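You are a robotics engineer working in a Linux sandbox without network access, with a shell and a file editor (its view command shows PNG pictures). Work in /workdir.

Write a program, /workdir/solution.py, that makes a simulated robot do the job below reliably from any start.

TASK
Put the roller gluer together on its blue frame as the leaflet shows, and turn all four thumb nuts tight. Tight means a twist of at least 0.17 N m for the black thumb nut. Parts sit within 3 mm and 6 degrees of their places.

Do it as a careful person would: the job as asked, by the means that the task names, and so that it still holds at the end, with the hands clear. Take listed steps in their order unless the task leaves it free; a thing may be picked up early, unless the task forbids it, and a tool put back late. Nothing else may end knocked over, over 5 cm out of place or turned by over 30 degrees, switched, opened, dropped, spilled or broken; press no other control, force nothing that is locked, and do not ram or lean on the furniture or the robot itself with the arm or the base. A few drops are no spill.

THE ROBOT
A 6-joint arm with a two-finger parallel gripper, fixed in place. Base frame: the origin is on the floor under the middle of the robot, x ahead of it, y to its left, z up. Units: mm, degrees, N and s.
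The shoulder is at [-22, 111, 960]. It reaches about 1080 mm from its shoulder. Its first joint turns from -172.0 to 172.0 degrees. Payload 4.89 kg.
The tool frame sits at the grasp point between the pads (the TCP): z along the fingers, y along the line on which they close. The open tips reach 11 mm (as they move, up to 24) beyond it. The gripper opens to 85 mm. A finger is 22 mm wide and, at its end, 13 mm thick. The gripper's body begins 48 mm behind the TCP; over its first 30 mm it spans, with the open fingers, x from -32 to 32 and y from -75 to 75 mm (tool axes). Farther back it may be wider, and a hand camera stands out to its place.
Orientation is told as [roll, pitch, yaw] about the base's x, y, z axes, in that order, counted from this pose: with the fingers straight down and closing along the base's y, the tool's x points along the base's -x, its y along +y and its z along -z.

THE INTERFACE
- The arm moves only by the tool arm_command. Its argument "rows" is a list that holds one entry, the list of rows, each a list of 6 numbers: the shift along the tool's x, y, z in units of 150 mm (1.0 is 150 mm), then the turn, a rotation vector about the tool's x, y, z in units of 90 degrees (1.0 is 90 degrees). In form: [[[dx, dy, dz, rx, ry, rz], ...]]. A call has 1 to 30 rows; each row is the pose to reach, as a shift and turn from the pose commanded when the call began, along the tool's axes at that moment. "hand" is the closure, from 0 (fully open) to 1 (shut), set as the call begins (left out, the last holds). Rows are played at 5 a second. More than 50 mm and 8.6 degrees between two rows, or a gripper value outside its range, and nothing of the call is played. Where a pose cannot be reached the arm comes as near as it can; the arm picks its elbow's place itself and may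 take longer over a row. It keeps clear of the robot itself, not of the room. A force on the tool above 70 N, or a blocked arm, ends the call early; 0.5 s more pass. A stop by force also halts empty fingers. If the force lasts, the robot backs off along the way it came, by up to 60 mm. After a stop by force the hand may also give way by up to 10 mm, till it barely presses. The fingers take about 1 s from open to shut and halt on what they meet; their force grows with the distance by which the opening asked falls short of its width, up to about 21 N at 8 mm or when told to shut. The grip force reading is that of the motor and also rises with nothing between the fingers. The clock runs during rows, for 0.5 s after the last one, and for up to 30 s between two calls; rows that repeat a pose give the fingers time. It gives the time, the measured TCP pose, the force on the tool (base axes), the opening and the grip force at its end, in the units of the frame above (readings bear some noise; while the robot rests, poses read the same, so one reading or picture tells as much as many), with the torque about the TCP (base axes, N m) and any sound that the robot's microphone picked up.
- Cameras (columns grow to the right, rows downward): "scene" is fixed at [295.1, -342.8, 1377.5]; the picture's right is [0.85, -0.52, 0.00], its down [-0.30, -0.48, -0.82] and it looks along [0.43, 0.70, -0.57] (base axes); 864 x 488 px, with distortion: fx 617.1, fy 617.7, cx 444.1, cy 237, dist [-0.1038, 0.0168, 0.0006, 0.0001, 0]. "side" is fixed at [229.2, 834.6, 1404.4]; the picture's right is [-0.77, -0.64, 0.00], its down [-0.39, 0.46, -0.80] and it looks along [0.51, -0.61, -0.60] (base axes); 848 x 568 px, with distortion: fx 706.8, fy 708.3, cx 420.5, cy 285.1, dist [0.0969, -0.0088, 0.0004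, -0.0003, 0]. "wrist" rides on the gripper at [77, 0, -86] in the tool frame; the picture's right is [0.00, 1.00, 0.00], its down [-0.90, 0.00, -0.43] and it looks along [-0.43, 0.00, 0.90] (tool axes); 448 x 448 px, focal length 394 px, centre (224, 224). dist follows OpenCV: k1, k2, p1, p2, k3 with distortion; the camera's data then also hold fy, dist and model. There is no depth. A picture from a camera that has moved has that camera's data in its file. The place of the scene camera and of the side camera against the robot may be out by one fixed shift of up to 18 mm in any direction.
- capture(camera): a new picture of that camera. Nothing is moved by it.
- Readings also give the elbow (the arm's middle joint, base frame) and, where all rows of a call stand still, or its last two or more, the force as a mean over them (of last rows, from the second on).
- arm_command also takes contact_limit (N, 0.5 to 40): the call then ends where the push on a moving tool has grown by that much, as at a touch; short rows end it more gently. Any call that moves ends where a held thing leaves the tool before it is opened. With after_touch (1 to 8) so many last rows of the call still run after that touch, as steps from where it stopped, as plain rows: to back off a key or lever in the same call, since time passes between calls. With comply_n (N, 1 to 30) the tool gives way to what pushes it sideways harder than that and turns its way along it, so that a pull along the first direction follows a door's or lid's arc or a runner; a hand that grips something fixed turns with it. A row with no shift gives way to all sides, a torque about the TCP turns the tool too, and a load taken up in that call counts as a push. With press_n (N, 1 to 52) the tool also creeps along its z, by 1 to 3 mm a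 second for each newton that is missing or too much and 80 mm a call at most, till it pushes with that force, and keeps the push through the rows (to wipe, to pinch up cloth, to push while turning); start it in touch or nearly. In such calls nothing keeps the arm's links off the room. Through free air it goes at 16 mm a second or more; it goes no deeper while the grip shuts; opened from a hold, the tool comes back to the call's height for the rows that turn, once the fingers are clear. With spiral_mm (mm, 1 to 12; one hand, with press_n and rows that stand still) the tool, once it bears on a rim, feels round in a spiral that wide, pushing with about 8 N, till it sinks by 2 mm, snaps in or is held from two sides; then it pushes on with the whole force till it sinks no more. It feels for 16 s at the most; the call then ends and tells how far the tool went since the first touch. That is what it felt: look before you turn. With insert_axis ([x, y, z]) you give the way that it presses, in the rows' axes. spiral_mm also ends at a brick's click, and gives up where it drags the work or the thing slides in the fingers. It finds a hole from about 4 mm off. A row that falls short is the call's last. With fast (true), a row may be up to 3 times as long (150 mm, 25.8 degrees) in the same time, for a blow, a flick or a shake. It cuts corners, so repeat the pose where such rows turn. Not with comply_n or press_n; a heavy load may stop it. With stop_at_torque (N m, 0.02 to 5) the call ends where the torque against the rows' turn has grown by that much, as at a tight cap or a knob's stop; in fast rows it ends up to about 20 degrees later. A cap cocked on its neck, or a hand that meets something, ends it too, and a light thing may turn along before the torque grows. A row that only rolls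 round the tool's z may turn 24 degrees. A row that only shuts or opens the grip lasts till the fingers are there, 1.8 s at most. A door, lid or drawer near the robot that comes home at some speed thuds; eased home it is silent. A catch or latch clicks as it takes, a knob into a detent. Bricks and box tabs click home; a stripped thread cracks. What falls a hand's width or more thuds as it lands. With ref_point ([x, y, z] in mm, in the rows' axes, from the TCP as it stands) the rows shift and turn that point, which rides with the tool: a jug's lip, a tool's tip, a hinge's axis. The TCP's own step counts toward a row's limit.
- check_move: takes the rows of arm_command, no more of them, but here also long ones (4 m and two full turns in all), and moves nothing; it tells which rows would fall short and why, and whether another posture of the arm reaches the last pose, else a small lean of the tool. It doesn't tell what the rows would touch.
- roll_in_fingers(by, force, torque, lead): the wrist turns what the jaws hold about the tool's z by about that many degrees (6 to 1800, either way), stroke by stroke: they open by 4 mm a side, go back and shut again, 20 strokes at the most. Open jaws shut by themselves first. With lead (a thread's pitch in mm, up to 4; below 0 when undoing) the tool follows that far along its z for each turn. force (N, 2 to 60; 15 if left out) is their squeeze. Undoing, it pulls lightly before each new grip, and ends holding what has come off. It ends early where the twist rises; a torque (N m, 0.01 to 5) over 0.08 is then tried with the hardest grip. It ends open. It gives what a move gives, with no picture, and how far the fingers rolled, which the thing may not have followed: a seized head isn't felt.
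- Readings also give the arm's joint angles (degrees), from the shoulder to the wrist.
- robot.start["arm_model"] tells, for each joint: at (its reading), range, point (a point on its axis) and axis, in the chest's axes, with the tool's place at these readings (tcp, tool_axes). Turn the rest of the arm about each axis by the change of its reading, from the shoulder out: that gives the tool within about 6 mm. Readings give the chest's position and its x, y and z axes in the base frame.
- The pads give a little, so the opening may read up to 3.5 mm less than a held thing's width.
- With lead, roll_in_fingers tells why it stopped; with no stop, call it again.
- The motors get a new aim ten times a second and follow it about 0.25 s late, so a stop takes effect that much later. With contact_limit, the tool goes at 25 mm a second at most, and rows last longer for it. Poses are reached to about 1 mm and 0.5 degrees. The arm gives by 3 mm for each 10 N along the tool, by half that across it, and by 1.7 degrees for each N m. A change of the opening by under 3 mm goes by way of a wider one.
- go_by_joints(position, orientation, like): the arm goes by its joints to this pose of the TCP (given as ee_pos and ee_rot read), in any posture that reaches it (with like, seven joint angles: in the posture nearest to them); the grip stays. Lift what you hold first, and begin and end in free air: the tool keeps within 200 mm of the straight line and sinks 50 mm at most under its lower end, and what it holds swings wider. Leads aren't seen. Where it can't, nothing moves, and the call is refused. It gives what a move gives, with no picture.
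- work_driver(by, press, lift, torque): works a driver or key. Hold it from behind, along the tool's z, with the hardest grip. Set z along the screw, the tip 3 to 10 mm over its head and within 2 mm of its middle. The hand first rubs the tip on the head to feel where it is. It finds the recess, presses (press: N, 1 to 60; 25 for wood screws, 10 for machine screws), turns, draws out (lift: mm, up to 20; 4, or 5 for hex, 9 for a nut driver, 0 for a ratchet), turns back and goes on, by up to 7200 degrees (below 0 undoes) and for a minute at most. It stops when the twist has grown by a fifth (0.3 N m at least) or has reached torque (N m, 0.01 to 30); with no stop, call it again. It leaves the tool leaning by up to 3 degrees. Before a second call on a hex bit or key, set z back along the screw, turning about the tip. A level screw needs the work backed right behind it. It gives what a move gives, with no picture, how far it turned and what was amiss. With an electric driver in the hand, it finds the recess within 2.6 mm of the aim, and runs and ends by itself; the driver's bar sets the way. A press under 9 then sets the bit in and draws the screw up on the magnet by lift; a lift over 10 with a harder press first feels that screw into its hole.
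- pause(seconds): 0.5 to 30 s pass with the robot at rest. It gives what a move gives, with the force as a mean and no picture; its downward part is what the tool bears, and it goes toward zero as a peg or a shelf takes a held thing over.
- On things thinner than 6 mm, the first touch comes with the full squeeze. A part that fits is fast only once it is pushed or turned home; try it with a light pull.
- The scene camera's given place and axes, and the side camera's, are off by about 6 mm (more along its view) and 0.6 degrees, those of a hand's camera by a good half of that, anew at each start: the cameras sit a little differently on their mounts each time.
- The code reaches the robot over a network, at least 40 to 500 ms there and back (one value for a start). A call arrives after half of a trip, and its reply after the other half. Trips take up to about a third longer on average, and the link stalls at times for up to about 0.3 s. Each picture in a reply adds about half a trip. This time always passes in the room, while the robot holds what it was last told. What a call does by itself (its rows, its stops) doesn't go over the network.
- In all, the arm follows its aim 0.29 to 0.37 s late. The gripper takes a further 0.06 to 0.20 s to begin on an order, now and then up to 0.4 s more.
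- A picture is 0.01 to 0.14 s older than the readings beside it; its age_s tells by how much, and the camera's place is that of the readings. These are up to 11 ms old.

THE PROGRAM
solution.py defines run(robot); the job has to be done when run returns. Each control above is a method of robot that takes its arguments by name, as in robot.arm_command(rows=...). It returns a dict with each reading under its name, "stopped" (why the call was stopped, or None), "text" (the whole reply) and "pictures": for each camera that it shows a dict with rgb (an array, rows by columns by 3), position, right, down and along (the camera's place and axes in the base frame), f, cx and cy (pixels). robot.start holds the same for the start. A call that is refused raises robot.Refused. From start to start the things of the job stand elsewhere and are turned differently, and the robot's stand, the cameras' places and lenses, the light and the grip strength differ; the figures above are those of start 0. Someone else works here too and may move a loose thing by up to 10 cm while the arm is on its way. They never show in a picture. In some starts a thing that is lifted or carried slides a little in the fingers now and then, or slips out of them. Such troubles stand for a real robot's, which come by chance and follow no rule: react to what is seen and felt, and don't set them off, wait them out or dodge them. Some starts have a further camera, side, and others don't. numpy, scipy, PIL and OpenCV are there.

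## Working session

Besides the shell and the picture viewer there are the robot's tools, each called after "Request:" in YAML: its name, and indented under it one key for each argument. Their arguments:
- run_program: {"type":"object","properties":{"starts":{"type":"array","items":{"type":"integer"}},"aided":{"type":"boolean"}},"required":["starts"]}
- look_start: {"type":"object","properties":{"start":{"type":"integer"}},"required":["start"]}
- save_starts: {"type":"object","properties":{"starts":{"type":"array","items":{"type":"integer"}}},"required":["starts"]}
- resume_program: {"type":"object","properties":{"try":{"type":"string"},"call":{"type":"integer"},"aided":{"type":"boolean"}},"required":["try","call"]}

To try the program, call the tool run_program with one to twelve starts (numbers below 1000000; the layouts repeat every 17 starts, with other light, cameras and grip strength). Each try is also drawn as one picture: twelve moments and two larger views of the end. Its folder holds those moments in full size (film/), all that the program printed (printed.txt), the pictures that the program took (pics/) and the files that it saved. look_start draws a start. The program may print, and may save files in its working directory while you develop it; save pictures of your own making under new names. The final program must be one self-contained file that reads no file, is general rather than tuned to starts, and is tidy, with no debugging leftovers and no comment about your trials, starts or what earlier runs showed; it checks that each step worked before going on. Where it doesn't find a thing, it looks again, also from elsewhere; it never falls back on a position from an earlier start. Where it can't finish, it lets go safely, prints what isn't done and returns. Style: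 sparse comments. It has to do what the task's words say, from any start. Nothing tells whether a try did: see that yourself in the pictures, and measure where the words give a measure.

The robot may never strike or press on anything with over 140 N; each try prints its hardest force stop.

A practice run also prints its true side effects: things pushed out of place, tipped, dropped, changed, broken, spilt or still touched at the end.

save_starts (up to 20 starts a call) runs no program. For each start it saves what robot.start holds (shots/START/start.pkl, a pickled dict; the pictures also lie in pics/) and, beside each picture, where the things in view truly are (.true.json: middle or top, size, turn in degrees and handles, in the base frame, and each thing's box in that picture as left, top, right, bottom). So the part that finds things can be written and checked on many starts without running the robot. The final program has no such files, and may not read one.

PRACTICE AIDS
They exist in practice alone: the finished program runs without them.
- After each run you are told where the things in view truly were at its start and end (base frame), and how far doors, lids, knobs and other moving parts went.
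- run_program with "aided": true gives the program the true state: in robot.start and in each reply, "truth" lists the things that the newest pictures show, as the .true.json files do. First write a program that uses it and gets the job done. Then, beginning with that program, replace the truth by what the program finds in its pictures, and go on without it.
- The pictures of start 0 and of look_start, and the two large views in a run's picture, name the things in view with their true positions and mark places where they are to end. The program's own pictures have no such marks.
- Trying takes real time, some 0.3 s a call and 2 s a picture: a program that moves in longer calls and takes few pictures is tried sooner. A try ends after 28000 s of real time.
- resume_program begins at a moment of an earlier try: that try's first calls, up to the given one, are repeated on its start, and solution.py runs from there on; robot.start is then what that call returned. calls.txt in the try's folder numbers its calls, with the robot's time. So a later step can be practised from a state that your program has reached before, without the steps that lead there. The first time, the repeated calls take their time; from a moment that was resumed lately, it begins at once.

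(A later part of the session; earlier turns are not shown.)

```bash
cd /workdir; pgrep -fa t19; cat a.log | tail -40; awk 'length>120' src/*.py; wc -l src/*.py
```

```text
3118 timeout 570 python t19.py [(j,j) for j in range(9,17)]
9 9 ['1:SHOVE yellow rubber buffer [40.  0.] t52 z8.0'] 61
10 10 ['4:glue roller c28 w17 t2', '6:middle bearing c61 w34 t20>aside', '7:press roller c47 w44 t0', '12:rubber buffer c24 w18 t0', '16:guide bar c69 w80 t20>aside'] 52
11 11 ['3:lower bearing c27 w19 t5', '4:press roller c14 w32 t10>aside', '4:thumb nut c5 w24 t0>aside', '9:top bearing c56 w34 t10>aside', '18:thumb nut c52 w24 t10>aside'] 83
  222 src/a_geom.py
  183 src/b_model.py
  140 src/c_arm.py
  303 src/d_vision.py
  276 src/e_world.py
  225 src/f_plan.py
  556 src/g_job.py
 1905 total
```

```bash
cd /workdir; cat src/a_geom.py src/b_model.py src/c_arm.py
```

```text
"""Puts the roller gluer together on its blue frame and turns its four thumb nuts tight.

The hand's camera finds the frame and the parts by fitting solid models to its pictures. Each part is then
gripped, measured in the fingers, lowered by feel, and looked at in its place before the next is begun.
Lengths are in mm and angles in degrees; poses are 4 x 4 matrices, in the frame's axes once it has been found.
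"""
import collections
import contextlib
import copy
import functools
import itertools
import math
import re

import cv2
import numpy as np
from scipy import ndimage
from scipy.spatial.transform import Rotation

X, Y, Z = np.eye(3)
DOWN = np.diag([-1.0, 1.0, -1.0])


# ---------------------------------------------------------------- poses

def turn(axis, degrees):
    return Rotation.from_rotvec(np.asarray(axis, float) * degrees, degrees=True).as_matrix()


def pose(p=(0, 0, 0), R=None):
    T = np.eye(4)
    T[:3, 3] = p
    if R is not None:
        T[:3, :3] = R
    return T


def flat(x, y, z, yaw=0.0):
    return pose((x, y, z), turn(Z, yaw))


def inv(T):
    return pose(-T[:3, :3].T @ T[:3, 3], T[:3, :3].T)


def apply(T, points):
    return np.asarray(points, float) @ T[:3, :3].T + T[:3, 3]


def shifted(T, by):
    return pose(T[:3, 3] + by, T[:3, :3])


def nudged(T, d):
    """T shifted by d[:3] and turned about its own origin by d[3:] degrees, in the outer axes."""
    return pose(T[:3, 3] + d[:3], turn(d[3:], 1) @ T[:3, :3])


def rotvec(R):
    return Rotation.from_matrix(R).as_rotvec(degrees=True)


def norm(v):
    return math.hypot(*v)


def cross(a, b):
    return np.array([a[1] * b[2] - a[2] * b[1], a[2] * b[0] - a[0] * b[2], a[0] * b[1] - a[1] * b[0]])


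def unit(v):
    return np.asarray(v, float) / max(norm(v), 1e-12)


def angle(a, b):
    return math.degrees(math.acos(np.clip(unit(a) @ unit(b), -1, 1)))


def yaw_of(v):
    return math.degrees(math.atan2(v[1], v[0]))


def gap(A, B):
    return norm(A[:3, 3] - B[:3, 3]), norm(rotvec(A[:3, :3] @ B[:3, :3].T))


# ---------------------------------------------------------------- solids

class Box:
    def __init__(self, centre, size, paint=None):
        self.c, self.h, self.paint = np.array(centre, float), np.array(size, float) / 2, paint

    def distance(self, p):
        q = np.abs(p - self.c) - self.h
        return np.linalg.norm(np.maximum(q, 0), axis=-1) + np.minimum(q.max(-1), 0)

    def span(self, o, d):
        middle, half = (self.c[:, None] - o) / d, self.h[:, None] / np.abs(d)
        return (middle - half).max(0), (middle + half).min(0)

    def edges(self, step):
        for k in range(3):
            n = max(2, round(2 * self.h[k] / step))
            for i in (-1, 1):
                for j in (-1, 1):
                    p = np.tile(np.roll([0.0, i, j], k), (n, 1))
                    p[:, k] = (np.arange(n) + 0.5) * 2 / n - 1
                    yield self.c + p * self.h, np.tile(np.eye(3)[k], (n, 1))

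    def outline(self, eye, step):
        return []

    def skin(self, step):
        axes = [np.linspace(-1, 1, max(2, math.ceil(2 * h / step) + 1)) for h in self.h]
        g = np.stack(np.meshgrid(*axes), -1).reshape(-1, 3)
        return self.c + g[np.abs(g).max(1) > 0.999] * self.h


class Cyl:
    def __init__(self, centre, axis, diameter, length, paint=None):
        self.c, self.k, self.r, self.l, self.paint = np.array(centre, float), axis, diameter / 2, length / 2, paint
        self.a, self.u, self.v = np.roll(np.eye(3), -axis, 0)

    def distance(self, p):
        p = p - self.c
        a, b = np.hypot(p @ self.u, p @ self.v) - self.r, np.abs(p[..., self.k]) - self.l
        return np.hypot(np.maximum(a, 0), np.maximum(b, 0)) + np.minimum(np.maximum(a, b), 0)

    def span(self, o, d):
        (oa, ou, ov), (da, du, dv) = ([w[(self.k + i) % 3] for i in range(3)] for w in (o - self.c[:, None], d))
        a, b = du * du + dv * dv, ou * du + ov * dv
        root = a * self.r ** 2 - (ou * dv - ov * du) ** 2
        s, middle, half = np.sqrt(np.maximum(root, 0)), -oa / da, self.l / np.abs(da)
        return np.maximum((-b - s) / a, middle - half), np.where(root > 0, np.minimum((s - b) / a, middle + half), -1e9)

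    def ring(self, step):
        t = np.linspace(0, 2 * np.pi, max(12, round(2 * np.pi * self.r / step)), endpoint=False)[:, None] + 0.1
        return np.cos(t) * self.u + np.sin(t) * self.v

    def edges(self, step):
        out = self.ring(step)
        for end in (-1, 1):
            yield self.c + end * self.l * self.a + self.r * out, np.cross(self.a, out)

    def outline(self, eye, step):
        e = eye - self.c
        e = e - (e @ self.a) * self.a
        if norm(e) < 1.2 * self.r:
            return []
        n = max(2, round(2 * self.l / step))
        line = self.c + ((np.arange(n) + 0.5) * 2 / n - 1)[:, None] * self.l * self.a
        cos = self.r / norm(e)
        side = np.cross(self.a, unit(e)) * math.sqrt(1 - cos * cos)
        return [(line + self.r * (cos * unit(e) + s * side), np.tile(self.a, (n, 1))) for s in (-1, 1)]

    def skin(self, step):
        out = self.ring(step)
        along = np.linspace(-self.l, self.l, max(2, math.ceil(2 * self.l / step) + 1))
        rings = [(t, self.r) for t in along]
        rings += [(t, r) for t in along[[0, -1]] for r in np.arange(self.r - step, 0, -step)]
        return self.c + np.concatenate([t * self.a + r * out for t, r in rings])


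class Shape:
    """A union of boxes and cylinders, less some cuts."""

    def __init__(self, solids, cuts=(), step=2.0):
        self.solids, self.cuts, self.step = solids, cuts, step
        found = [(p, t, np.full(len(p), i if i < len(solids) else 0))
                 for i, s in enumerate([*solids, *cuts]) for p, t in s.edges(step)]
        p, t, owner = map(np.concatenate, zip(*found))
        u = np.cross(t, np.where(np.abs(t[:, 2:]) > 0.9, X, Z))
        u = np.where(np.abs(t[:, :1]) + np.abs(t[:, 2:]) < 1e-6, X, u)
        u /= np.linalg.norm(u, axis=1, keepdims=True)
        v = np.cross(t, u)
        filled = sum(self.distance(p + 0.4 * (math.cos(a) * u + math.sin(a) * v)) < 0
                     for a in (np.arange(8) + 0.5) * np.pi / 4)
        crease = filled % 4 != 0
        self.points, self.tangents, self.owner = p[crease], t[crease], owner[crease]
        skin = np.concatenate([s.skin(4.0) for s in solids])
        self.skin = skin[self.distance(skin) < 0.005]
        self.lo, self.hi = self.skin.min(0), self.skin.max(0)
        self.radius = float(np.linalg.norm(self.skin, axis=1).max())
        self.bounds = Box((self.lo + self.hi) / 2, self.hi - self.lo + 1)
        self.corners = np.stack(np.meshgrid(*zip(self.lo, self.hi)), -1).reshape(-1, 3)

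    def distance(self, p):
        d = np.min([s.distance(p) for s in self.solids], 0)
        for cut in self.cuts:
            d = np.maximum(d, -cut.distance(p))
        return d

    def cast(self, o, d):
        """Where rays o + t d first meet the shape (inf for a miss), and which solid they meet."""
        shape = np.broadcast_shapes(o.shape, d.shape)
        o, d = (np.broadcast_to(w, shape).reshape(-1, 3).T.copy() for w in (o, np.where(np.abs(d) < 1e-7, 1e-7, d)))
        depth, which = np.full(d.shape[1], np.inf), np.zeros(d.shape[1], int)
        near, far = self.bounds.span(o, d)
        close = np.flatnonzero(near < far)
        if len(close):
            o, d, hits = o[:, close], d[:, close], []
            holes = [cut.span(o, d) for cut in self.cuts]
            for solid in self.solids:
                near, far = solid.span(o, d)
                for a, b in holes:
                    near = np.where((a <= near + 1e-6) & (b > near), b, near)
                hits.append(np.where((near < far - 1e-6) & (far > 0), near, np.inf))
            depth[close], which[close] = np.min(hits, 0), np.argmin(hits, 0)
        return depth.reshape(shape[:-1]), which.reshape(shape[:-1])

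    def hides(self, eye, p, slack=0.7):
        d = p - eye
        length = np.sqrt(np.einsum("ij,ij->i", d, d))
        return self.cast(eye, d / length[:, None])[0] < length - slack

    def seen_edges(self, eye):
        found = [(self.points, self.tangents, self.owner)]
        for i, solid in enumerate(self.solids):
            found += [(p, t, np.full(len(p), i)) for p, t in solid.outline(eye, self.step)]
        p, t, owner = map(np.concatenate, zip(*found))
        seen = ~self.hides(eye, p) & (self.distance(p) > -0.2)
        return p[seen], t[seen], owner[seen]


# ---------------------------------------------------------------- the kit

BENCH = 740.0
POST_STUDS = ((52, 19.5), (-52, -19.5))
FEED_STUDS = ((26, -68), (26, -123))


def frame_shape():
    solids = [Box((0, 0, 5.15), (147.2, 88.2, 10.3), "blue"), Box((10.3, -89.7, 5.15), (58.3, 95.2, 10.3), "blue"),
              Box((11, -92.85, 31.8), (45.3, 79.2, 53.5), "blue")]
    for i in (-1, 1):
        solids += [Box((52 * i, 0, 14.3), (11.6, 30, 18.6), "blue"),
                   Box((24.8 * i, 0, 10.8), (2.1, 38.3, 11.7), "blue"),
                   Box((0, 37.8 * i, 10.8), (28.2, 2.1, 11.7), "blue")]
        for j in (-1, 1):
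            solids += [Box((52 * i, 19.5 * j, 55.1), (10.8, 12.7, 100.3), "blue"),
                       Cyl((67 * i, 36 * j, 11), 2, 6.8, 3, "pale")]
    solids += [Cyl((x, y, 114.65), 2, 5.85, 29.3, "pale") for x, y in POST_STUDS]
    solids += [Cyl((x, y, 68.3), 2, 5.85, 36.6, "pale") for x, y in FEED_STUDS]
    return Shape(solids, step=3.0)


def cradle_shape():
    walls = [Box((52 * i, 0, 18.5), (12, 109, 37), "wood") for i in (-1, 1)]
    return Shape([Box((0, 0, 2.8), (116, 109, 5.6), "wood"), *walls],
                 [Box((52 * i, 28 * j, 34), (12.02, 12.4, 6.02)) for i in (-1, 1) for j in (-1, 1)], step=3.0)


def bearing_shape(height, paint, notches):
    flanges = [Box((8.1 * i, 0, 0), (3, 34, height), paint) for i in (-1, 1)]
    cuts = [cut for k in notches for cut in (Cyl((0, 0, height / 2 * k), 0, 10.4, 19.22),
                                             Box((0, 0, (height / 2 + 0.49) * k), (19.22, 10.4, 1)))]
    return Shape([Box((0, 0, 0), (13.2, 24, height), paint), *flanges], cuts, step=1.5)


def roller_shape(diameter, length, paint, handwheel):
    solids = [Cyl((0, 0, 0), 0, diameter, length, paint), Cyl((0, 0, 0), 0, 16, 82, "pale")]
    if handwheel:
        return Shape(solids + [Cyl((9, 0, 0), 0, 10, 144, "pale"), Cyl((84, 0, 0), 0, 41.6, 11.4, "black")])
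    return Shape(solids + [Cyl((0, 0, 0), 0, 10, 126, "pale")])


def pan_shape():
    walls = [Box((20.5 * i, 0, 0), (2.4, 69.8, 24), "orange") for i in (-1, 1)]
    ends = [Box((0, 33.6 * i, 0), (43.4, 2.6, 24), "orange") for i in (-1, 1)]
    return Shape([Box((0, 0, -10.6), (41.4, 67.8, 2.8), "orange"), *walls, *ends])


def holes(places, diameter, depth, z=0):
    return [Cyl((x, y, z), 2, diameter, depth + 0.02) for x, y in places]


def tip_reach(width):
    """How far the finger tips stand beyond the TCP."""
    return np.sqrt(57.15 ** 2 - (np.minimum(width, 86) / 2 - 4.9) ** 2) - 32.5


@functools.lru_cache(None)
def hand_shape(width, whole=True):
    tip, y = tip_reach(width), width / 2
    solids = []
    for i in (-1, 1):
        solids += [Box((0, i * (y + 3.3), tip - 19), (22, 6.6, 38)), Box((0, i * (y + 10), tip - 23), (15, 7, 46)),
                   Box((0, i * (y + 17), tip - 52), (27, 28, 19)), Box((0, i * (y + 7), tip - 48), (39, 13, 18))]
    if whole:
        for i in (-1, 1):
            solids += [Box((0, i * (y + 6.5), tip - 8), (22, 13, 16)),
                       Box((0, i * (y + 31.5), tip - 0.2 * width - 46), (13, 14, 40)),
                       Box((0, i * (min(y, 34) + 25), -50), (27, 38, 30)), Box((0, i * 56, -79), (27, 38, 34))]
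        solids += [Box((0, 0, -66), (40, 2 * max(y + 8, 38), 36)), Cyl((0, 0, -66), 2, 64, 36),
                   Cyl((0, 0, -163), 2, 78, 158), Box((79.5, 0, -101.5), (33, 26, 41)),
                   Box((-42, 0, -101.5), (22, 40, 35))]
    return Shape(solids, step=10.0)


class Kind:
    """A sort of part.

    grips: (middle, closing axis, width, half size of the patch that the pads can bear on)
    same: axes about which a half turn changes nothing
    rests: the turns by which it can lie other than upright
    spin: the axis of a round part
    """

    def __init__(self, name, count, shape, grips, same, rests, spin=None):
        self.name, self.count, self.shape, self.grips, self.spin = name, count, shape, grips, spin
        self.paint = shape.solids[0].paint
        self.same = [np.eye(3)] + [turn(axis, 180) for axis in same]
        self.rests = [np.eye(3)] + [turn(axis, degrees) for axis, degrees in rests]
        body = shape.solids[0].skin(4.0) if spin is X else shape.skin
        self.radius = math.sqrt(np.ptp(body[:, 0]) * np.ptp(body[:, 1]) / math.pi)

    def resting(self, R, x, y):
        return pose((x, y, -(self.shape.skin @ R[2]).min()), R)


def bearing(name, height, paint, notches):
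    grips = [((0, 0, 0), X, 19.2, (0, 17, height / 2)), ((0, 0, 0), Y, 34, (9.6, 0, height / 2))]
    both = len(notches) == 2
    return Kind(name, 2, bearing_shape(height, paint, notches), grips, [Z, X, Y] if both else [Z],
                [(X, 90), (Y, 90)] + ([] if both else [(X, 180)]))


def roller(name, diameter, length, paint, handwheel):
    grips = [((0, 0, 0), Y, diameter, (length / 2, 0, 0)),
             ((0, 0, diameter / 4 + 4), X, length, (0, 8, diameter / 4 - 4.5))]
    grips += [((x, 0, 0), Y, 16, (8, 0, 0)) for x in (length / 2 + 14, -length / 2 - 14)]
    return Kind(name, 1, roller_shape(diameter, length, paint, handwheel), grips, [] if handwheel else [Z], [], spin=X)


FRAME, CRADLE = frame_shape(), cradle_shape()
LOWER = bearing("brass lower bearing", 21, "brass", [1])
MIDDLE = bearing("white middle bearing", 41, "pale", [-1, 1])
TOP = bearing("red top bearing", 21, "red", [-1])
GLUE_ROLLER = roller("brass glue roller", 47.6, 17.4, "brass", True)
PRESS_ROLLER = roller("green press roller", 32, 44, "green", False)
PAN = Kind("orange glue pan", 1, pan_shape(),
           [((0, 0, 0), Y, 70, (22, 0, 12)), ((0, 0, 0), X, 44, (0, 35, 12)),
            *(((20.5 * i, 0, 0), X, 2.6, (0, 32, 12)) for i in (-1, 1)),
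            *(((0, 33.5 * i, 0), Y, 2.6, (19, 0, 12)) for i in (-1, 1))],
           same=[Z], rests=[(X, 180), (Y, 90), (X, 90)])
BRIDGE = Kind("silver bridge plate", 1,
              Shape([Box((0, 0, -9), (128, 58, 8), "pale"), Box((0, 0, 3), (39, 11.6, 20), "pale")],
                    holes(POST_STUDS, 7.6, 8, -9)),
              [((0, 0, 4), Y, 11.6, (19.5, 0, 9)), ((0, 0, -9), Y, 58, (64, 0, 4))],
              same=[Z], rests=[(X, 142), (X, 180), (Y, 90)])
FEED = Kind("cream feed plate", 1,
            Shape([Box((0, 0, 0), (58, 102, 10), "pale")], holes(((17, -36), (17, 19)), 7.5, 10)),
            [((0, 0, 0), X, 58, (0, 51, 5))],
            same=[], rests=[(Y, 180), (X, 90)])
BAR = Kind("purple guide bar", 1,
           Shape([Box((0, 0, 0), (18, 80, 14), "purple")], holes(((0, -27.5), (0, 27.5)), 7.5, 14)),
           [((0, 0, 0), X, 18, (0, 40, 7)), ((0, 0, 0), Z, 14, (9, 40, 0)), ((0, 0, 0), Y, 80, (9, 0, 7))],
           same=[Z, X, Y], rests=[(Y, 90)])
BUFFER = Kind("yellow rubber buffer", 2,
              Shape([Cyl((0, 0, 0), 2, 18, 10, "yellow")], holes([(0, 0)], 7.1, 10), step=1.0),
              [((0, 0, 0), Y, 18, (0, 0, 5))],
              same=[X], rests=[(X, 90)], spin=Z)
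NUT = Kind("black thumb nut", 4,
           Shape([Cyl((0, 0, 2.35), 2, 22.8, 11.2, "black"), Cyl((0, 0, -5), 2, 13.5, 6, "brass")],
                 holes([(0, 0)], 6.1, 16), step=1.0),
           [((0, 0, 2.1), Y, 23.5, (0, 0, 5.9))],
           same=[], rests=[(X, 180), (X, 90)], spin=Z)
KINDS = [PRESS_ROLLER, GLUE_ROLLER, PAN, BAR, TOP, BUFFER, LOWER, BRIDGE, FEED, MIDDLE, NUT]

# The leaflet's steps: the part, its place, how far above that it first meets the frame, and how far it may be
# left to slide down by itself.
Step = collections.namedtuple("Step", "kind goal entry slide", defaults=(0,))
HOVER = 6
STEPS = [Step(PAN, flat(0, 0, 23), 6, 4),
         *(Step(LOWER, flat(x, 0, 34.5), 81.5, 28) for x in (-52, 52)),
         Step(GLUE_ROLLER, flat(0, 0, 45), 66),
         *(Step(MIDDLE, flat(x, 0, 65.5), 60.5) for x in (-52, 52)),
         Step(PRESS_ROLLER, flat(0, 0, 85.2), 25.8),
         *(Step(TOP, flat(x, 0, 96.5), 19.5) for x in (-52, 52)),
         Step(BRIDGE, flat(0, 0, 120), 23),
         *(Step(BUFFER, flat(x, y, 120), 15) for x, y in POST_STUDS),
         *(Step(NUT, flat(x, y, 133), 5) for x, y in POST_STUDS),
         Step(FEED, flat(9, -87, 64), 28.5),
         Step(BAR, flat(26, -95.5, 76), 18.5),
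         *(Step(NUT, flat(x, y, 91), 4.5) for x, y in FEED_STUDS)]


class Thing:
    def __init__(self, shape, T, kind=None):
        self.shape, self.T, self.kind = shape, T, kind
        self.fitted, self.tight, self.moves, self.shunned, self.cached = False, False, 0, [], (None, None)

    def relief(self):
        """The lowest corner of the thing's outline in plan, and its heights from there in cells of 1 mm."""
        if self.cached[0] is not self.T:
            plan = apply(self.T, self.shape.skin)[:, :2]
            lo, hi = np.floor(plan.min(0)).astype(int) - 1, np.ceil(plan.max(0)).astype(int) + 2
            above = np.stack(np.meshgrid(*map(np.arange, lo, hi), [500], indexing="ij"), -1)[:, :, 0]
            depth = self.shape.cast(apply(inv(self.T), above), -self.T[2, :3])[0]
            self.cached = self.T, (lo, np.maximum(500 - depth, 0))
        return self.cached[1]

    def hides(self, eye, p):
        back = inv(self.T)
        return self.shape.hides(apply(back, eye), apply(back, p))


# ---------------------------------------------------------------- the arm

UPPER_ARM, FOREARM, SIDE_OFFSET, WRIST_LINK, HAND_LENGTH = 425.0, 392.0, 134.0, 100.0, 242.0
TIGHTENING_TORQUE, ENOUGH_TORQUE, THREAD_PITCH = 0.25, 0.195, 1.0


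def closure(width):
    return float(np.clip(1 - width / 85, 0, 1))


class Arm:
    """Poses are told in the working axes, into which origin takes the base frame."""

    def __init__(self, robot):
        self.robot, start = robot, robot.start
        self.origin, self.mount, self.offsets, self.view = flat(0, 0, -BENCH), GIVEN_MOUNT.copy(), [], None
        first_joint = np.array(start["arm_model"]["point"][0]) @ np.array(start["chest axes"])
        self.shoulder = apply(self.origin, start["chest position"] + first_joint)
        self.note(start)

    def note(self, reply):
        R = Rotation.from_euler("xyz", reply["ee_rot"], degrees=True).as_matrix() @ DOWN
        self.reading = pose(reply["ee_pos"], R)
        self.width, self.force = reply["grip_width"], self.origin[:3, :3] @ reply["contact_force"]
        self.stopped, self.text = reply.get("stopped"), reply["text"]

    @property
    def tool(self):
        return self.origin @ shifted(self.reading, np.median(self.offsets, 0) if self.offsets else 0)

    @property
    def downward(self):
        return [float(v) for v in -self.tool[2, :3]]

    def rebase(self, F):
        self.origin, self.shoulder = inv(F) @ self.origin, apply(inv(F), self.shoulder)

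    def look(self):
        view = View(self.robot.capture(camera="wrist")["pictures"]["wrist"], self.origin, self.mount, self.width)
        self.offsets.append((inv(self.origin) @ view.tool - self.reading)[:3, 3])
        self.view = view
        return view

    def would_show(self, T, points, others):
        view = copy.copy(self.view)
        view.tool = T
        return view.shows(points, others, border=12).mean()

    def links(self, p, z):
        """For a TCP and tool axis: the arm plane's normal, the last link's direction, and the forearm's end."""
        wrist = p - HAND_LENGTH * z - self.shoulder
        bearing = math.atan2(wrist[1], wrist[0]) - math.asin(SIDE_OFFSET / max(norm(wrist[:2]), SIDE_OFFSET))
        side = np.array([-math.sin(bearing), math.cos(bearing), 0])
        out = unit(cross(z, side))
        return side, out, wrist - WRIST_LINK * out - SIDE_OFFSET * side

    def roll(self, T):
        out = self.links(T[:3, 3], T[:3, 2])[1]
        return math.degrees(math.atan2(T[:3, 0] @ cross(out, T[:3, 2]), -T[:3, 0] @ out))

    def rolled(self, p, z, roll):
        out = self.links(p, z)[1]
        x = turn(z, roll) @ -out
        return pose(p, np.column_stack([x, cross(z, x), z]))

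    def slack(self, T):
        return UPPER_ARM + FOREARM - norm(self.links(T[:3, 3], T[:3, 2])[2])

    def reaches(self, T, spare=1.5):
        side, _, end = self.links(T[:3, 3], T[:3, 2])
        return (norm(end) < UPPER_ARM + FOREARM - spare and end @ cross(side, Z) > 170
                and T[2, 2] < -0.3 and abs(self.roll(T)) < 165)

    def within_reach(self, T):
        return shifted(T, 1.15 * max(1.5 - self.slack(T), 0) * unit((self.shoulder - T[:3, 3]) * (1, 1, 0)))

    def bones(self, T):
        """Points along the middle of the forearm and wrist."""
        side, out, end = self.links(T[:3, 3], T[:3, 2])
        length = min(norm(end), UPPER_ARM + FOREARM)
        ahead = (UPPER_ARM ** 2 - FOREARM ** 2 + length ** 2) / (2 * length)
        elbow = unit(end) * ahead + cross(unit(end), side) * math.sqrt(max(UPPER_ARM ** 2 - ahead ** 2, 0))
        knee = end + SIDE_OFFSET * side
        return self.shoulder + np.concatenate([np.linspace(elbow, end, 13)[5:-1], np.linspace(end - 25 * side, knee, 6),
                                               np.linspace(knee - 10 * out, knee + WRIST_LINK * out, 4)])

    def line(self, A, B, step, swing=7.0):
        """Poses from A to B on a straight line, rolling the way that the last joint allows."""
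        r0, r1 = self.roll(A), self.roll(B)
        if gap(A, B)[1] < 3:
            r1 = r0 + (r1 - r0 + 180) % 360 - 180
        n = max(1, math.ceil(max(norm(B[:3, 3] - A[:3, 3]) / step, gap(A, B)[1] / swing, abs(r1 - r0) / swing)))
        while True:
            poses = [self.rolled(A[:3, 3] + (B - A)[:3, 3] * t, unit(A[:3, 2] + (B - A)[:3, 2] * t), r0 + (r1 - r0) * t)
                     for t in np.arange(1, n + 1) / n]
            if all(gap(a, b)[1] < 8.2 for a, b in zip([A] + poses, poses)) or n > 150:
                return poses
            n += 1 + n // 5

    def play(self, poses, **options):
        """Runs through the poses; False if something ended that early."""
        origin = self.tool
        for i in range(0, len(poses), 30):
            steps = [inv(origin) @ T for T in poses[i:i + 30]]
            rows = [[float(v) for v in np.r_[D[:3, 3] / 150, rotvec(D[:3, :3]) / 90]] for D in steps]
            self.note(self.robot.arm_command(rows=[rows], **options))
            if self.stopped or "out of reach" in self.text:
                return False
            origin = poses[i + len(rows) - 1]
        return True

    def rows(self, path, step):
        """Poses about this far apart along a path."""
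        rows, last, before = [], self.tool, self.tool
        for corner in path:
            for T in self.line(before, corner, step / 3, 2.7):
                if gap(last, T)[0] > step or gap(last, T)[1] > 8:
                    rows, last = rows + [before], before
                before = T
            before = corner
        return rows + path[-1:]

    def move(self, T, step=30.0, rest=1, **options):
        return self.play(self.line(self.tool, T, step) + [T] * rest, **options)

    def twist(self, degrees):
        """Screws a nut down; True once it is tight."""
        self.note(self.robot.roll_in_fingers(by=degrees, torque=TIGHTENING_TORQUE, lead=THREAD_PITCH))
        slipped = re.search(r"at about ([\d.]+) N m", self.text)
        return "rose to the torque" in self.text or bool(slipped) and float(slipped[1]) > ENOUGH_TORQUE

    def feel(self, press, radius):
        """Presses straight down and circles until what is held sinks in."""
        still = [[0.0] * 6] * 2
        self.note(self.robot.arm_command(rows=[still], press_n=press, spiral_mm=radius, insert_axis=self.downward))

    def grip(self, width):
        self.play([self.tool] * 2, hand=closure(width))
```

```bash
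cd /workdir; cat src/d_vision.py
```

```text
# ---------------------------------------------------------------- seeing

GIVEN_MOUNT = pose((76.8, 0, -86.13), turn((-19.98, -19.98, 88.39), 1))
BENCH_GREEN = np.array([100.0, 121.0, 96.0])
# Each paint's weight, its mean redness, yellowness and brightness, and the lower triangle of its scatter.
PALETTE = [
    ("bench", 11.27, (-5.5, 3.8, 59.3), (0.5, 0.0, 0.5, -0.2, 0.0, 0.8)),
    ("bench", 0.73, (-5.0, 3.7, 55.2), (1.1, 0.1, 0.8, 0.0, -0.1, 1.7)),
    ("blue", 0.98, (-5.2, -7.9, 52.9), (2.3, 2.0, 1.7, -0.3, -0.1, 2.4)),
    ("blue", 3.02, (-4.4, -7.3, 58.4), (2.4, 2.7, 1.5, 1.1, 0.3, 2.6)),
    ("wood", 2.32, (10.8, 15.5, 60.7), (1.7, 1.1, 1.4, -0.4, 0.1, 2.0)),
    ("wood", 0.68, (9.6, 15.6, 54.3), (3.1, 2.2, 1.5, 0.7, 0.1, 2.0)),
    ("pale", 0.02, (-1.5, 3.3, 56.2), (2.0, 0.1, 1.7, 0.5, 0.0, 1.7)),
    ("pale", 0.72, (1.1, 3.9, 60.0), (1.6, 1.3, 1.6, 0.2, -0.2, 2.7)),
    ("pale", 0.47, (1.3, 4.0, 64.9), (1.4, 1.2, 1.9, -0.1, 0.2, 1.5)),
    ("pale", 0.28, (-0.8, -0.2, 65.9), (1.5, 1.3, 1.9, 0.6, 0.0, 1.3)),
    ("black", 0.2, (1.0, 2.9, 48.7), (2.0, 1.4, 2.0, 0.1, 0.5, 2.0)),
    ("black", 0.8, (1.6, 2.6, 55.2), (1.2, 0.5, 1.2, 1.0, 0.4, 3.0)),
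    ("brass", 0.6, (10.8, 27.5, 58.0), (2.5, 2.0, 2.1, -1.2, 0.3, 2.7)),
    ("brass", 0.24, (4.5, 21.6, 52.5), (3.0, 1.1, 4.3, 0.8, -0.3, 1.8)),
    ("brass", 0.16, (0.7, 8.7, 64.5), (2.6, 5.8, 5.0, -0.7, -0.3, 1.7)),
    ("yellow", 0.28, (8.9, 32.0, 57.3), (2.3, 1.5, 2.9, -1.0, 1.1, 2.5)),
    ("yellow", 0.72, (4.9, 27.1, 63.4), (3.1, 3.7, 2.8, -0.5, 0.0, 1.1)),
    ("orange", 1.0, (22.7, 24.6, 58.0), (5.1, 5.3, 3.0, -0.9, 0.1, 3.4)),
    ("red", 1.0, (33.7, 19.3, 57.3), (6.7, 3.4, 1.1, -0.3, -1.1, 3.7)),
    ("green", 1.0, (-18.5, 10.6, 57.0), (2.6, -0.7, 1.1, 0.2, 0.1, 2.3)),
    ("purple", 1.0, (10.4, -10.0, 59.9), (1.8, -1.3, 1.5, -0.1, 1.0, 2.4)),
]
PAINTS = list(dict.fromkeys(paint for paint, *_ in PALETTE))


def sample(image, uv, how=cv2.INTER_LINEAR):
    flat_uv = uv.reshape(len(uv), -1, 2).astype(np.float32)
    found = cv2.remap(image, flat_uv[..., 0], flat_uv[..., 1], how, borderMode=cv2.BORDER_REPLICATE)
    return found.reshape(uv.shape[:-1] + image.shape[2:])


def balanced(rgb):
    """The picture with its colours scaled so that the bench, where it does not shine, has its usual green."""
    for _ in range(3):
        pixels = rgb[::3, ::3].reshape(-1, 3)
        r, g, b = np.log(pixels + 2).T
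        greenish = (g - r > 0.04) & (g - b > 0.02) & (g - r < 0.45)
        if greenish.sum() > 100:
            rgb = rgb * (BENCH_GREEN / np.median(pixels[greenish & (g - r >= np.median((g - r)[greenish]))], 0))
    return rgb.astype(np.float32)


def features(rgb):
    r, g, b = np.moveaxis(np.clip(rgb, 0, 255), -1, 0)
    total = r + g + b + 60
    return np.array([100 * (r - g) / total, 100 * ((r + g) / 2 - b) / total, 10 * np.log(total)])


def sheen(colour):
    """How the bench's colour strays from the usual one across the picture, as a smooth surface."""
    small = colour[:, 4::8, 4::8] - features(BENCH_GREEN)[:, None, None]
    v, u = np.meshgrid(*(np.linspace(-1, 1, n) for n in small.shape[1:]), indexing="ij")
    terms = np.array([(u ** i * v ** j).ravel() for i in range(5) for j in range(5 - i)]).T
    stray = small.reshape(3, -1).T
    fit = np.zeros_like(stray)
    for scale in (1.5, 1.2, 1.0, 0.8, 0.8):
        weight = np.exp(-(((stray - fit) / (scale, 0.8 * scale, 1.5 * scale)) ** 2).sum(1) / 2)[:, None]
        normal = terms.T @ (weight * terms) + 3 * np.eye(terms.shape[1])
        fit = terms @ np.linalg.solve(normal, terms.T @ (weight * stray))
    fit = np.clip(fit, (-2, -2, -3), (3.6, 2, 3)).T.reshape(small.shape).astype(np.float32)
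    return np.array([cv2.resize(plane, colour.shape[:0:-1]) for plane in fit])


class View:
    """A picture and its camera. A hand camera's view follows later changes to its mount."""

    def __init__(self, picture, origin, mount=None, width=85.0):
        self.f = np.array([picture["f"], picture.get("fy", picture["f"])])
        self.centre = np.array([picture["cx"], picture["cy"]]) - 0.5
        rgb = picture["rgb"]
        if "dist" in picture:
            K = np.array([[self.f[0], 0, self.centre[0]], [0, self.f[1], self.centre[1]], [0, 0, 1]])
            rgb = cv2.undistort(rgb, K, np.array(picture["dist"], float))
        self.rgb = balanced(cv2.GaussianBlur(rgb.astype(np.float32), (0, 0), 0.6))
        self.size = np.array(rgb.shape[1::-1])
        axes = np.column_stack([picture[k] for k in ("right", "down", "along")])
        self.tool = origin @ pose(picture["position"], Rotation.from_matrix(axes).as_matrix()) @ inv(GIVEN_MOUNT)
        self.mount = GIVEN_MOUNT if mount is None else mount
        self.fingers = None if mount is None else hand_shape(round(width), False)

    @property
    def T(self):
        return self.tool @ self.mount

    @property
    def eye(self):
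        return self.T[:3, 3]

    def likeness(self):
        """For each paint and pixel, from 0 to 1, how well the paint could explain the pixel."""
        colour = features(self.rgb)
        colour, matt = colour.reshape(3, -1), (colour - sheen(colour)).reshape(3, -1)
        density = np.zeros((len(PAINTS), colour.shape[1]), np.float32)
        for paint, weight, mean, lower in PALETTE:
            L = np.zeros((3, 3), np.float32)
            L[np.tril_indices(3)] = lower
            z = np.linalg.inv(L) @ ((matt if paint == "bench" else colour) - np.float32(mean)[:, None])
            density[PAINTS.index(paint)] += weight * (1 + (z * z).sum(0) / 6) ** -4.5 / L.diagonal().prod()
        return (density / (0.8 * density + 0.2 * density.sum(0) + 1e-6)).reshape(-1, *self.rgb.shape[:2])

    def project(self, p):
        q = apply(inv(self.T), p)
        return q[..., :2] / np.maximum(q[..., 2:], 1) * self.f + self.centre

    def rays(self, uv):
        d = np.concatenate([(uv - self.centre) / self.f, np.ones_like(uv[..., :1])], -1) @ self.T[:3, :3].T
        return d / np.linalg.norm(d, axis=-1, keepdims=True)

    def at_height(self, uv, z):
        d = self.rays(np.asarray(uv, float))
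        return self.eye + d * (z - self.eye[2]) / np.minimum(d[..., 2:], -0.05)

    def shows(self, p, others=(), border=3):
        uv = self.project(p)
        shown = ((uv > border) & (uv < self.size - 1 - border)).all(1)
        if not shown.any():
            return shown
        eye, middle = self.eye, p[shown].mean(0)
        way, spread = unit(middle - eye), np.linalg.norm(p[shown] - middle, axis=1).max()
        for thing in [Thing(self.fingers, self.tool), *others] if self.fingers else others:
            to = thing.T[:3, 3] - eye
            if to @ to - (to @ way) ** 2 < (thing.shape.radius + spread) ** 2 and shown.any():
                shown[shown] = ~thing.hides(eye, p[shown])
        return shown

    def nearest_edges(self, uv, n, reach):
        """For each pixel, the way along n to the likeliest edge within reach, and that edge's contrast."""
        step = 0.25 if reach < 3 else 0.5
        half = round(0.75 / step + 0.1)
        s = np.arange(-reach - 1, reach + 1.01, step)
        line, along = uv[:, None] + s[:, None] * n[:, None], (n[:, ::-1] * [1, -1])[:, None]
        profile = sum(sample(self.rgb, line + k * along, cv2.INTER_CUBIC) for k in (-1, 0, 1)) / 3
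        g, s = np.linalg.norm(profile[:, 2 * half:] - profile[:, :-2 * half], axis=2), s[half:-half]
        a, b, c = g[:, :-2], g[:, 1:-1], g[:, 2:]
        peaks = b * (b >= a) * (b >= c)
        i, j = np.arange(len(g)), (np.minimum(peaks, 40) ** 0.5 * np.exp(-(s[1:-1] / reach) ** 2)).argmax(1)
        a, b, c = a[i, j], b[i, j], c[i, j]
        return s[j + 1] + step * np.clip(0.5 * (a - c) / np.minimum(a - 2 * b + c, -1e-6), -1, 1), peaks[i, j]


class Edges:
    """How far a shape's edges lie from those in a view, and how that changes with its pose and the camera's."""

    def __init__(self, view, shape, T, reach, others=()):
        p, t, _ = shape.seen_edges(apply(inv(T), view.eye))
        p, t = apply(T, p), t @ T[:3, :3].T
        uv = view.project(p)
        along = view.project(p + t) - uv
        length = np.linalg.norm(along, axis=1)
        keep = view.shows(p, others) & (length > 0.35 * view.f[0] / norm(T[:3, 3] - view.eye))
        p, uv, n = p[keep], uv[keep], (along[keep] / length[keep, None])[:, ::-1] * [1, -1]
        self.count = len(p)
        self.off, contrast = view.nearest_edges(uv, n, reach) if len(p) else np.zeros((2, 0))
        self.weight = np.clip(contrast / 30, 0, 1) ** 2 * (contrast > 7)
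        self.found = int(((contrast > 9) & (np.abs(self.off) < 1.2)).sum())
        q = apply(inv(view.T), p)
        g = np.column_stack([n, -(n * q[:, :2]).sum(1) / q[:, 2]]) * view.f[0] / q[:, 2:]
        outer = g @ view.T[:3, :3].T
        self.by_pose = np.column_stack([outer, np.radians(np.cross(p - T[:3, 3], outer))])
        self.by_camera = -np.column_stack([g, np.radians(np.cross(q, g))])


def solve(J, off, weight, scale, prior, drift):
    """A robust least-squares step; prior is the information that pulls the earlier drift back."""
    step = np.zeros(J.shape[1])
    for _ in range(5):
        w = weight / (1 + ((off - J @ step) / scale) ** 2)
        step = np.linalg.solve(J.T @ (J * w[:, None]) + prior, J.T @ (w * off) - prior @ drift)
    return step


def leeway(shift, swing, axes=np.eye(3)):
    """How far a pose may be out, along and about the given axes."""
    return np.kron(np.eye(2), axes) * np.r_[np.broadcast_to(shift, 3), np.broadcast_to(swing, 3)]


def refine(shape, T, views, spread, others=(), reaches=(4, 3, 2, 1.5)):
    """Fits a pose to edges; also returns how many edge points were found and how many looked for."""
    prior, drift = np.linalg.inv(spread @ spread.T + 1e-4 * np.eye(6)), np.zeros(6)
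    for reach in reaches:
        seen = [Edges(view, shape, T, reach, others) for view in views]
        J, off, weight = map(np.concatenate, zip(*((e.by_pose, e.off, e.weight) for e in seen)))
        step = solve(J, off, weight, max(0.4, reach / 4), prior, drift)
        T, drift = nudged(T, step), drift + step
    return T, sum(e.found for e in seen), sum(e.count for e in seen)


def calibrate(mount, F, views, reaches):
    """Corrects the camera's mount from views of the frame; returns the frame's pose and the share of edges found."""
    prior = np.diag(np.array([9, 9, 9, 0.01, 0.01, 9, 5, 5, 5, 1, 1, 1]) ** -2.0)
    for reach in reaches:
        seen = [Edges(view, FRAME, F, reach) for view in views]
        J, K, off, weight = map(np.concatenate, zip(*((e.by_pose, e.by_camera, e.off, e.weight) for e in seen)))
        step = solve(np.hstack([J, K]), off, weight, max(0.4, reach / 4), prior, np.zeros(12))
        F = nudged(F, step[:6])
        mount[:] = mount @ pose(step[6:9], turn(step[9:], 1))
    return F, sum(e.found for e in seen) / max(sum(e.count for e in seen), 1)


class Stencil:
    """The points of a shape that a view shows, with a halo round them, to score nearby poses by colour."""

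    def __init__(self, view, shape, T, others=(), cells=26):
        self.view, eye = view, apply(inv(T), view.eye)

        def rays(uv):
            return view.rays(uv) @ T[:3, :3]

        box = np.clip(view.project(apply(T, shape.corners)), -100, view.size + 100)
        pitch = max(1.0, math.sqrt(np.prod(np.ptp(box, axis=0))) / cells)
        axes = [np.arange(a - pitch, b + pitch + 1, pitch) for a, b in zip(box.min(0), box.max(0))]
        grid = np.stack(np.meshgrid(*axes), -1)
        depth, solid = shape.cast(eye, rays(grid))
        away, nearest = ndimage.distance_transform_edt(~np.isfinite(depth), return_indices=True)
        body, rim = np.nonzero(np.isfinite(depth)), tuple(nearest[:, away == 1])
        # The halo lies a few pixels beyond the outline, which is found by stepping outward from the rim's cells.
        steps = np.arange(0.5, pitch + 6)
        outward = grid[rim][:, None] + steps[:, None] * (grid[away == 1] - grid[rim])[:, None] / pitch
        clear = np.cumsum(~np.isfinite(shape.cast(eye, rays(outward))[0]), 1)
        i, j = np.nonzero(np.isin(clear, (3, 5)) & (np.diff(clear, prepend=0) > 0))
        uv = np.concatenate([grid[body], outward[i, j]])
        depth, solid = (np.concatenate([found[body], found[rim][i]]) for found in (depth, solid))
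        points, inside = eye + rays(uv) * depth[:, None], np.arange(len(uv)) < len(body[0])
        shown = view.shows(apply(T, points), others, border=1)
        self.share = (shown & inside).sum() / max(inside.sum(), 1)
        self.points, self.inside = points[shown], inside[shown]
        self.paints = np.array([PAINTS.index(s.paint) for s in shape.solids])[solid[shown]]
        self.weights = np.where(self.inside, 1 / max(self.inside.sum(), 1), -1 / max((~self.inside).sum(), 1))

    def values(self, poses, paints):
        view, M = self.view, (inv(self.view.T) @ poses).astype(np.float32)
        x, y, z = (M[:, :3, :3] @ self.points.T.astype(np.float32) + M[:, :3, 3:]).transpose(1, 0, 2)
        u, v = (np.clip((w / z * float(view.f[i]) + float(view.centre[i] + 0.5)).astype(int), 0, view.size[i] - 1)
                for i, w in enumerate((x, y)))
        return view.likeness.take((paints * view.size[1] + v) * view.size[0] + u)

    def score(self, poses):
        return self.values(poses, self.paints) @ self.weights

    def ground(self, T, others):
        """For each point of the halo, whether it shows the bench or a known thing."""
        halo = apply(T, self.points[~self.inside])
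        known = ~self.view.shows(self.view.eye + 3 * (halo - self.view.eye), others, border=0)
        return known | (self.values(T[None], 0)[0, ~self.inside] > 0.3)


def scattered(T, d):
    poses = np.tile(T, (len(d), 1, 1))
    poses[:, :3, :3] = Rotation.from_rotvec(d[:, 3:], degrees=True).as_matrix() @ T[:3, :3]
    poses[:, :3, 3] += d[:, :3]
    return poses


def colour_score(stencils, poses):
    return sum(s.share * s.score(poses) for s in stencils) / max(sum(s.share for s in stencils), 0.3)


def search(shape, T, views, spread, others=(), rounds=3):
    """Fits a pose by colour, from further off than edges allow."""
    rng = np.random.default_rng(0)
    for _ in range(rounds):
        stencils = [Stencil(view, shape, T, others) for view in views]
        mean, width = np.zeros(spread.shape[1]), 1.0
        for _ in range(3):
            d = mean + width * rng.normal(size=(90, len(mean)))
            d[0] = mean
            scores = colour_score(stencils, scattered(T, d @ spread.T))
            best = d[np.argsort(-scores)[:10]]
            mean, width = best.mean(0), best.std(0) + 0.15 * width
        T, spread = nudged(T, spread @ mean), 0.5 * spread
    return T, scores.max()


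def scan(shape, view, poses, reach, others=()):
    """Slides each pose about by up to reach, and returns them with their scores, best first."""
    steps = np.linspace(-reach, reach, 9)
    d = np.array([(x, y, 0, 0, 0, 0) for x in steps for y in steps])
    found = []
    for T in poses:
        moved = scattered(T, d)
        scores = colour_score([Stencil(view, shape, T, others, cells=20)], moved)
        found.append((scores.max(), moved[scores.argmax()]))
    return sorted(found, key=lambda item: -item[0])


def blobs(view, paint, radius, height):
    """Places at this height where the view shows a patch of the paint of about this radius, each with its contrast."""
    small = [cv2.resize(view.likeness[PAINTS.index(p)], None, fx=0.25, fy=0.25, interpolation=cv2.INTER_AREA)
             for p in (paint, "bench", "blue", "wood")]
    r = 0.25 * radius * view.f[0] / norm(view.at_height(view.centre, height) - view.eye)
    response = cv2.GaussianBlur(small[0], (0, 0), 0.6 * r) - cv2.GaussianBlur(small[0], (0, 0), 1.5 * r)
    response *= 0.2 + cv2.GaussianBlur(np.minimum(sum(small[1:]), 1), (0, 0), 1.5 * r)
    v, u = np.nonzero((response == ndimage.maximum_filter(response, 2 * round(r / 2) + 3)) & (response > 0.06))
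    return list(zip(response[v, u], view.at_height(np.column_stack([u, v]) * 4 + 1.5, height)))
```

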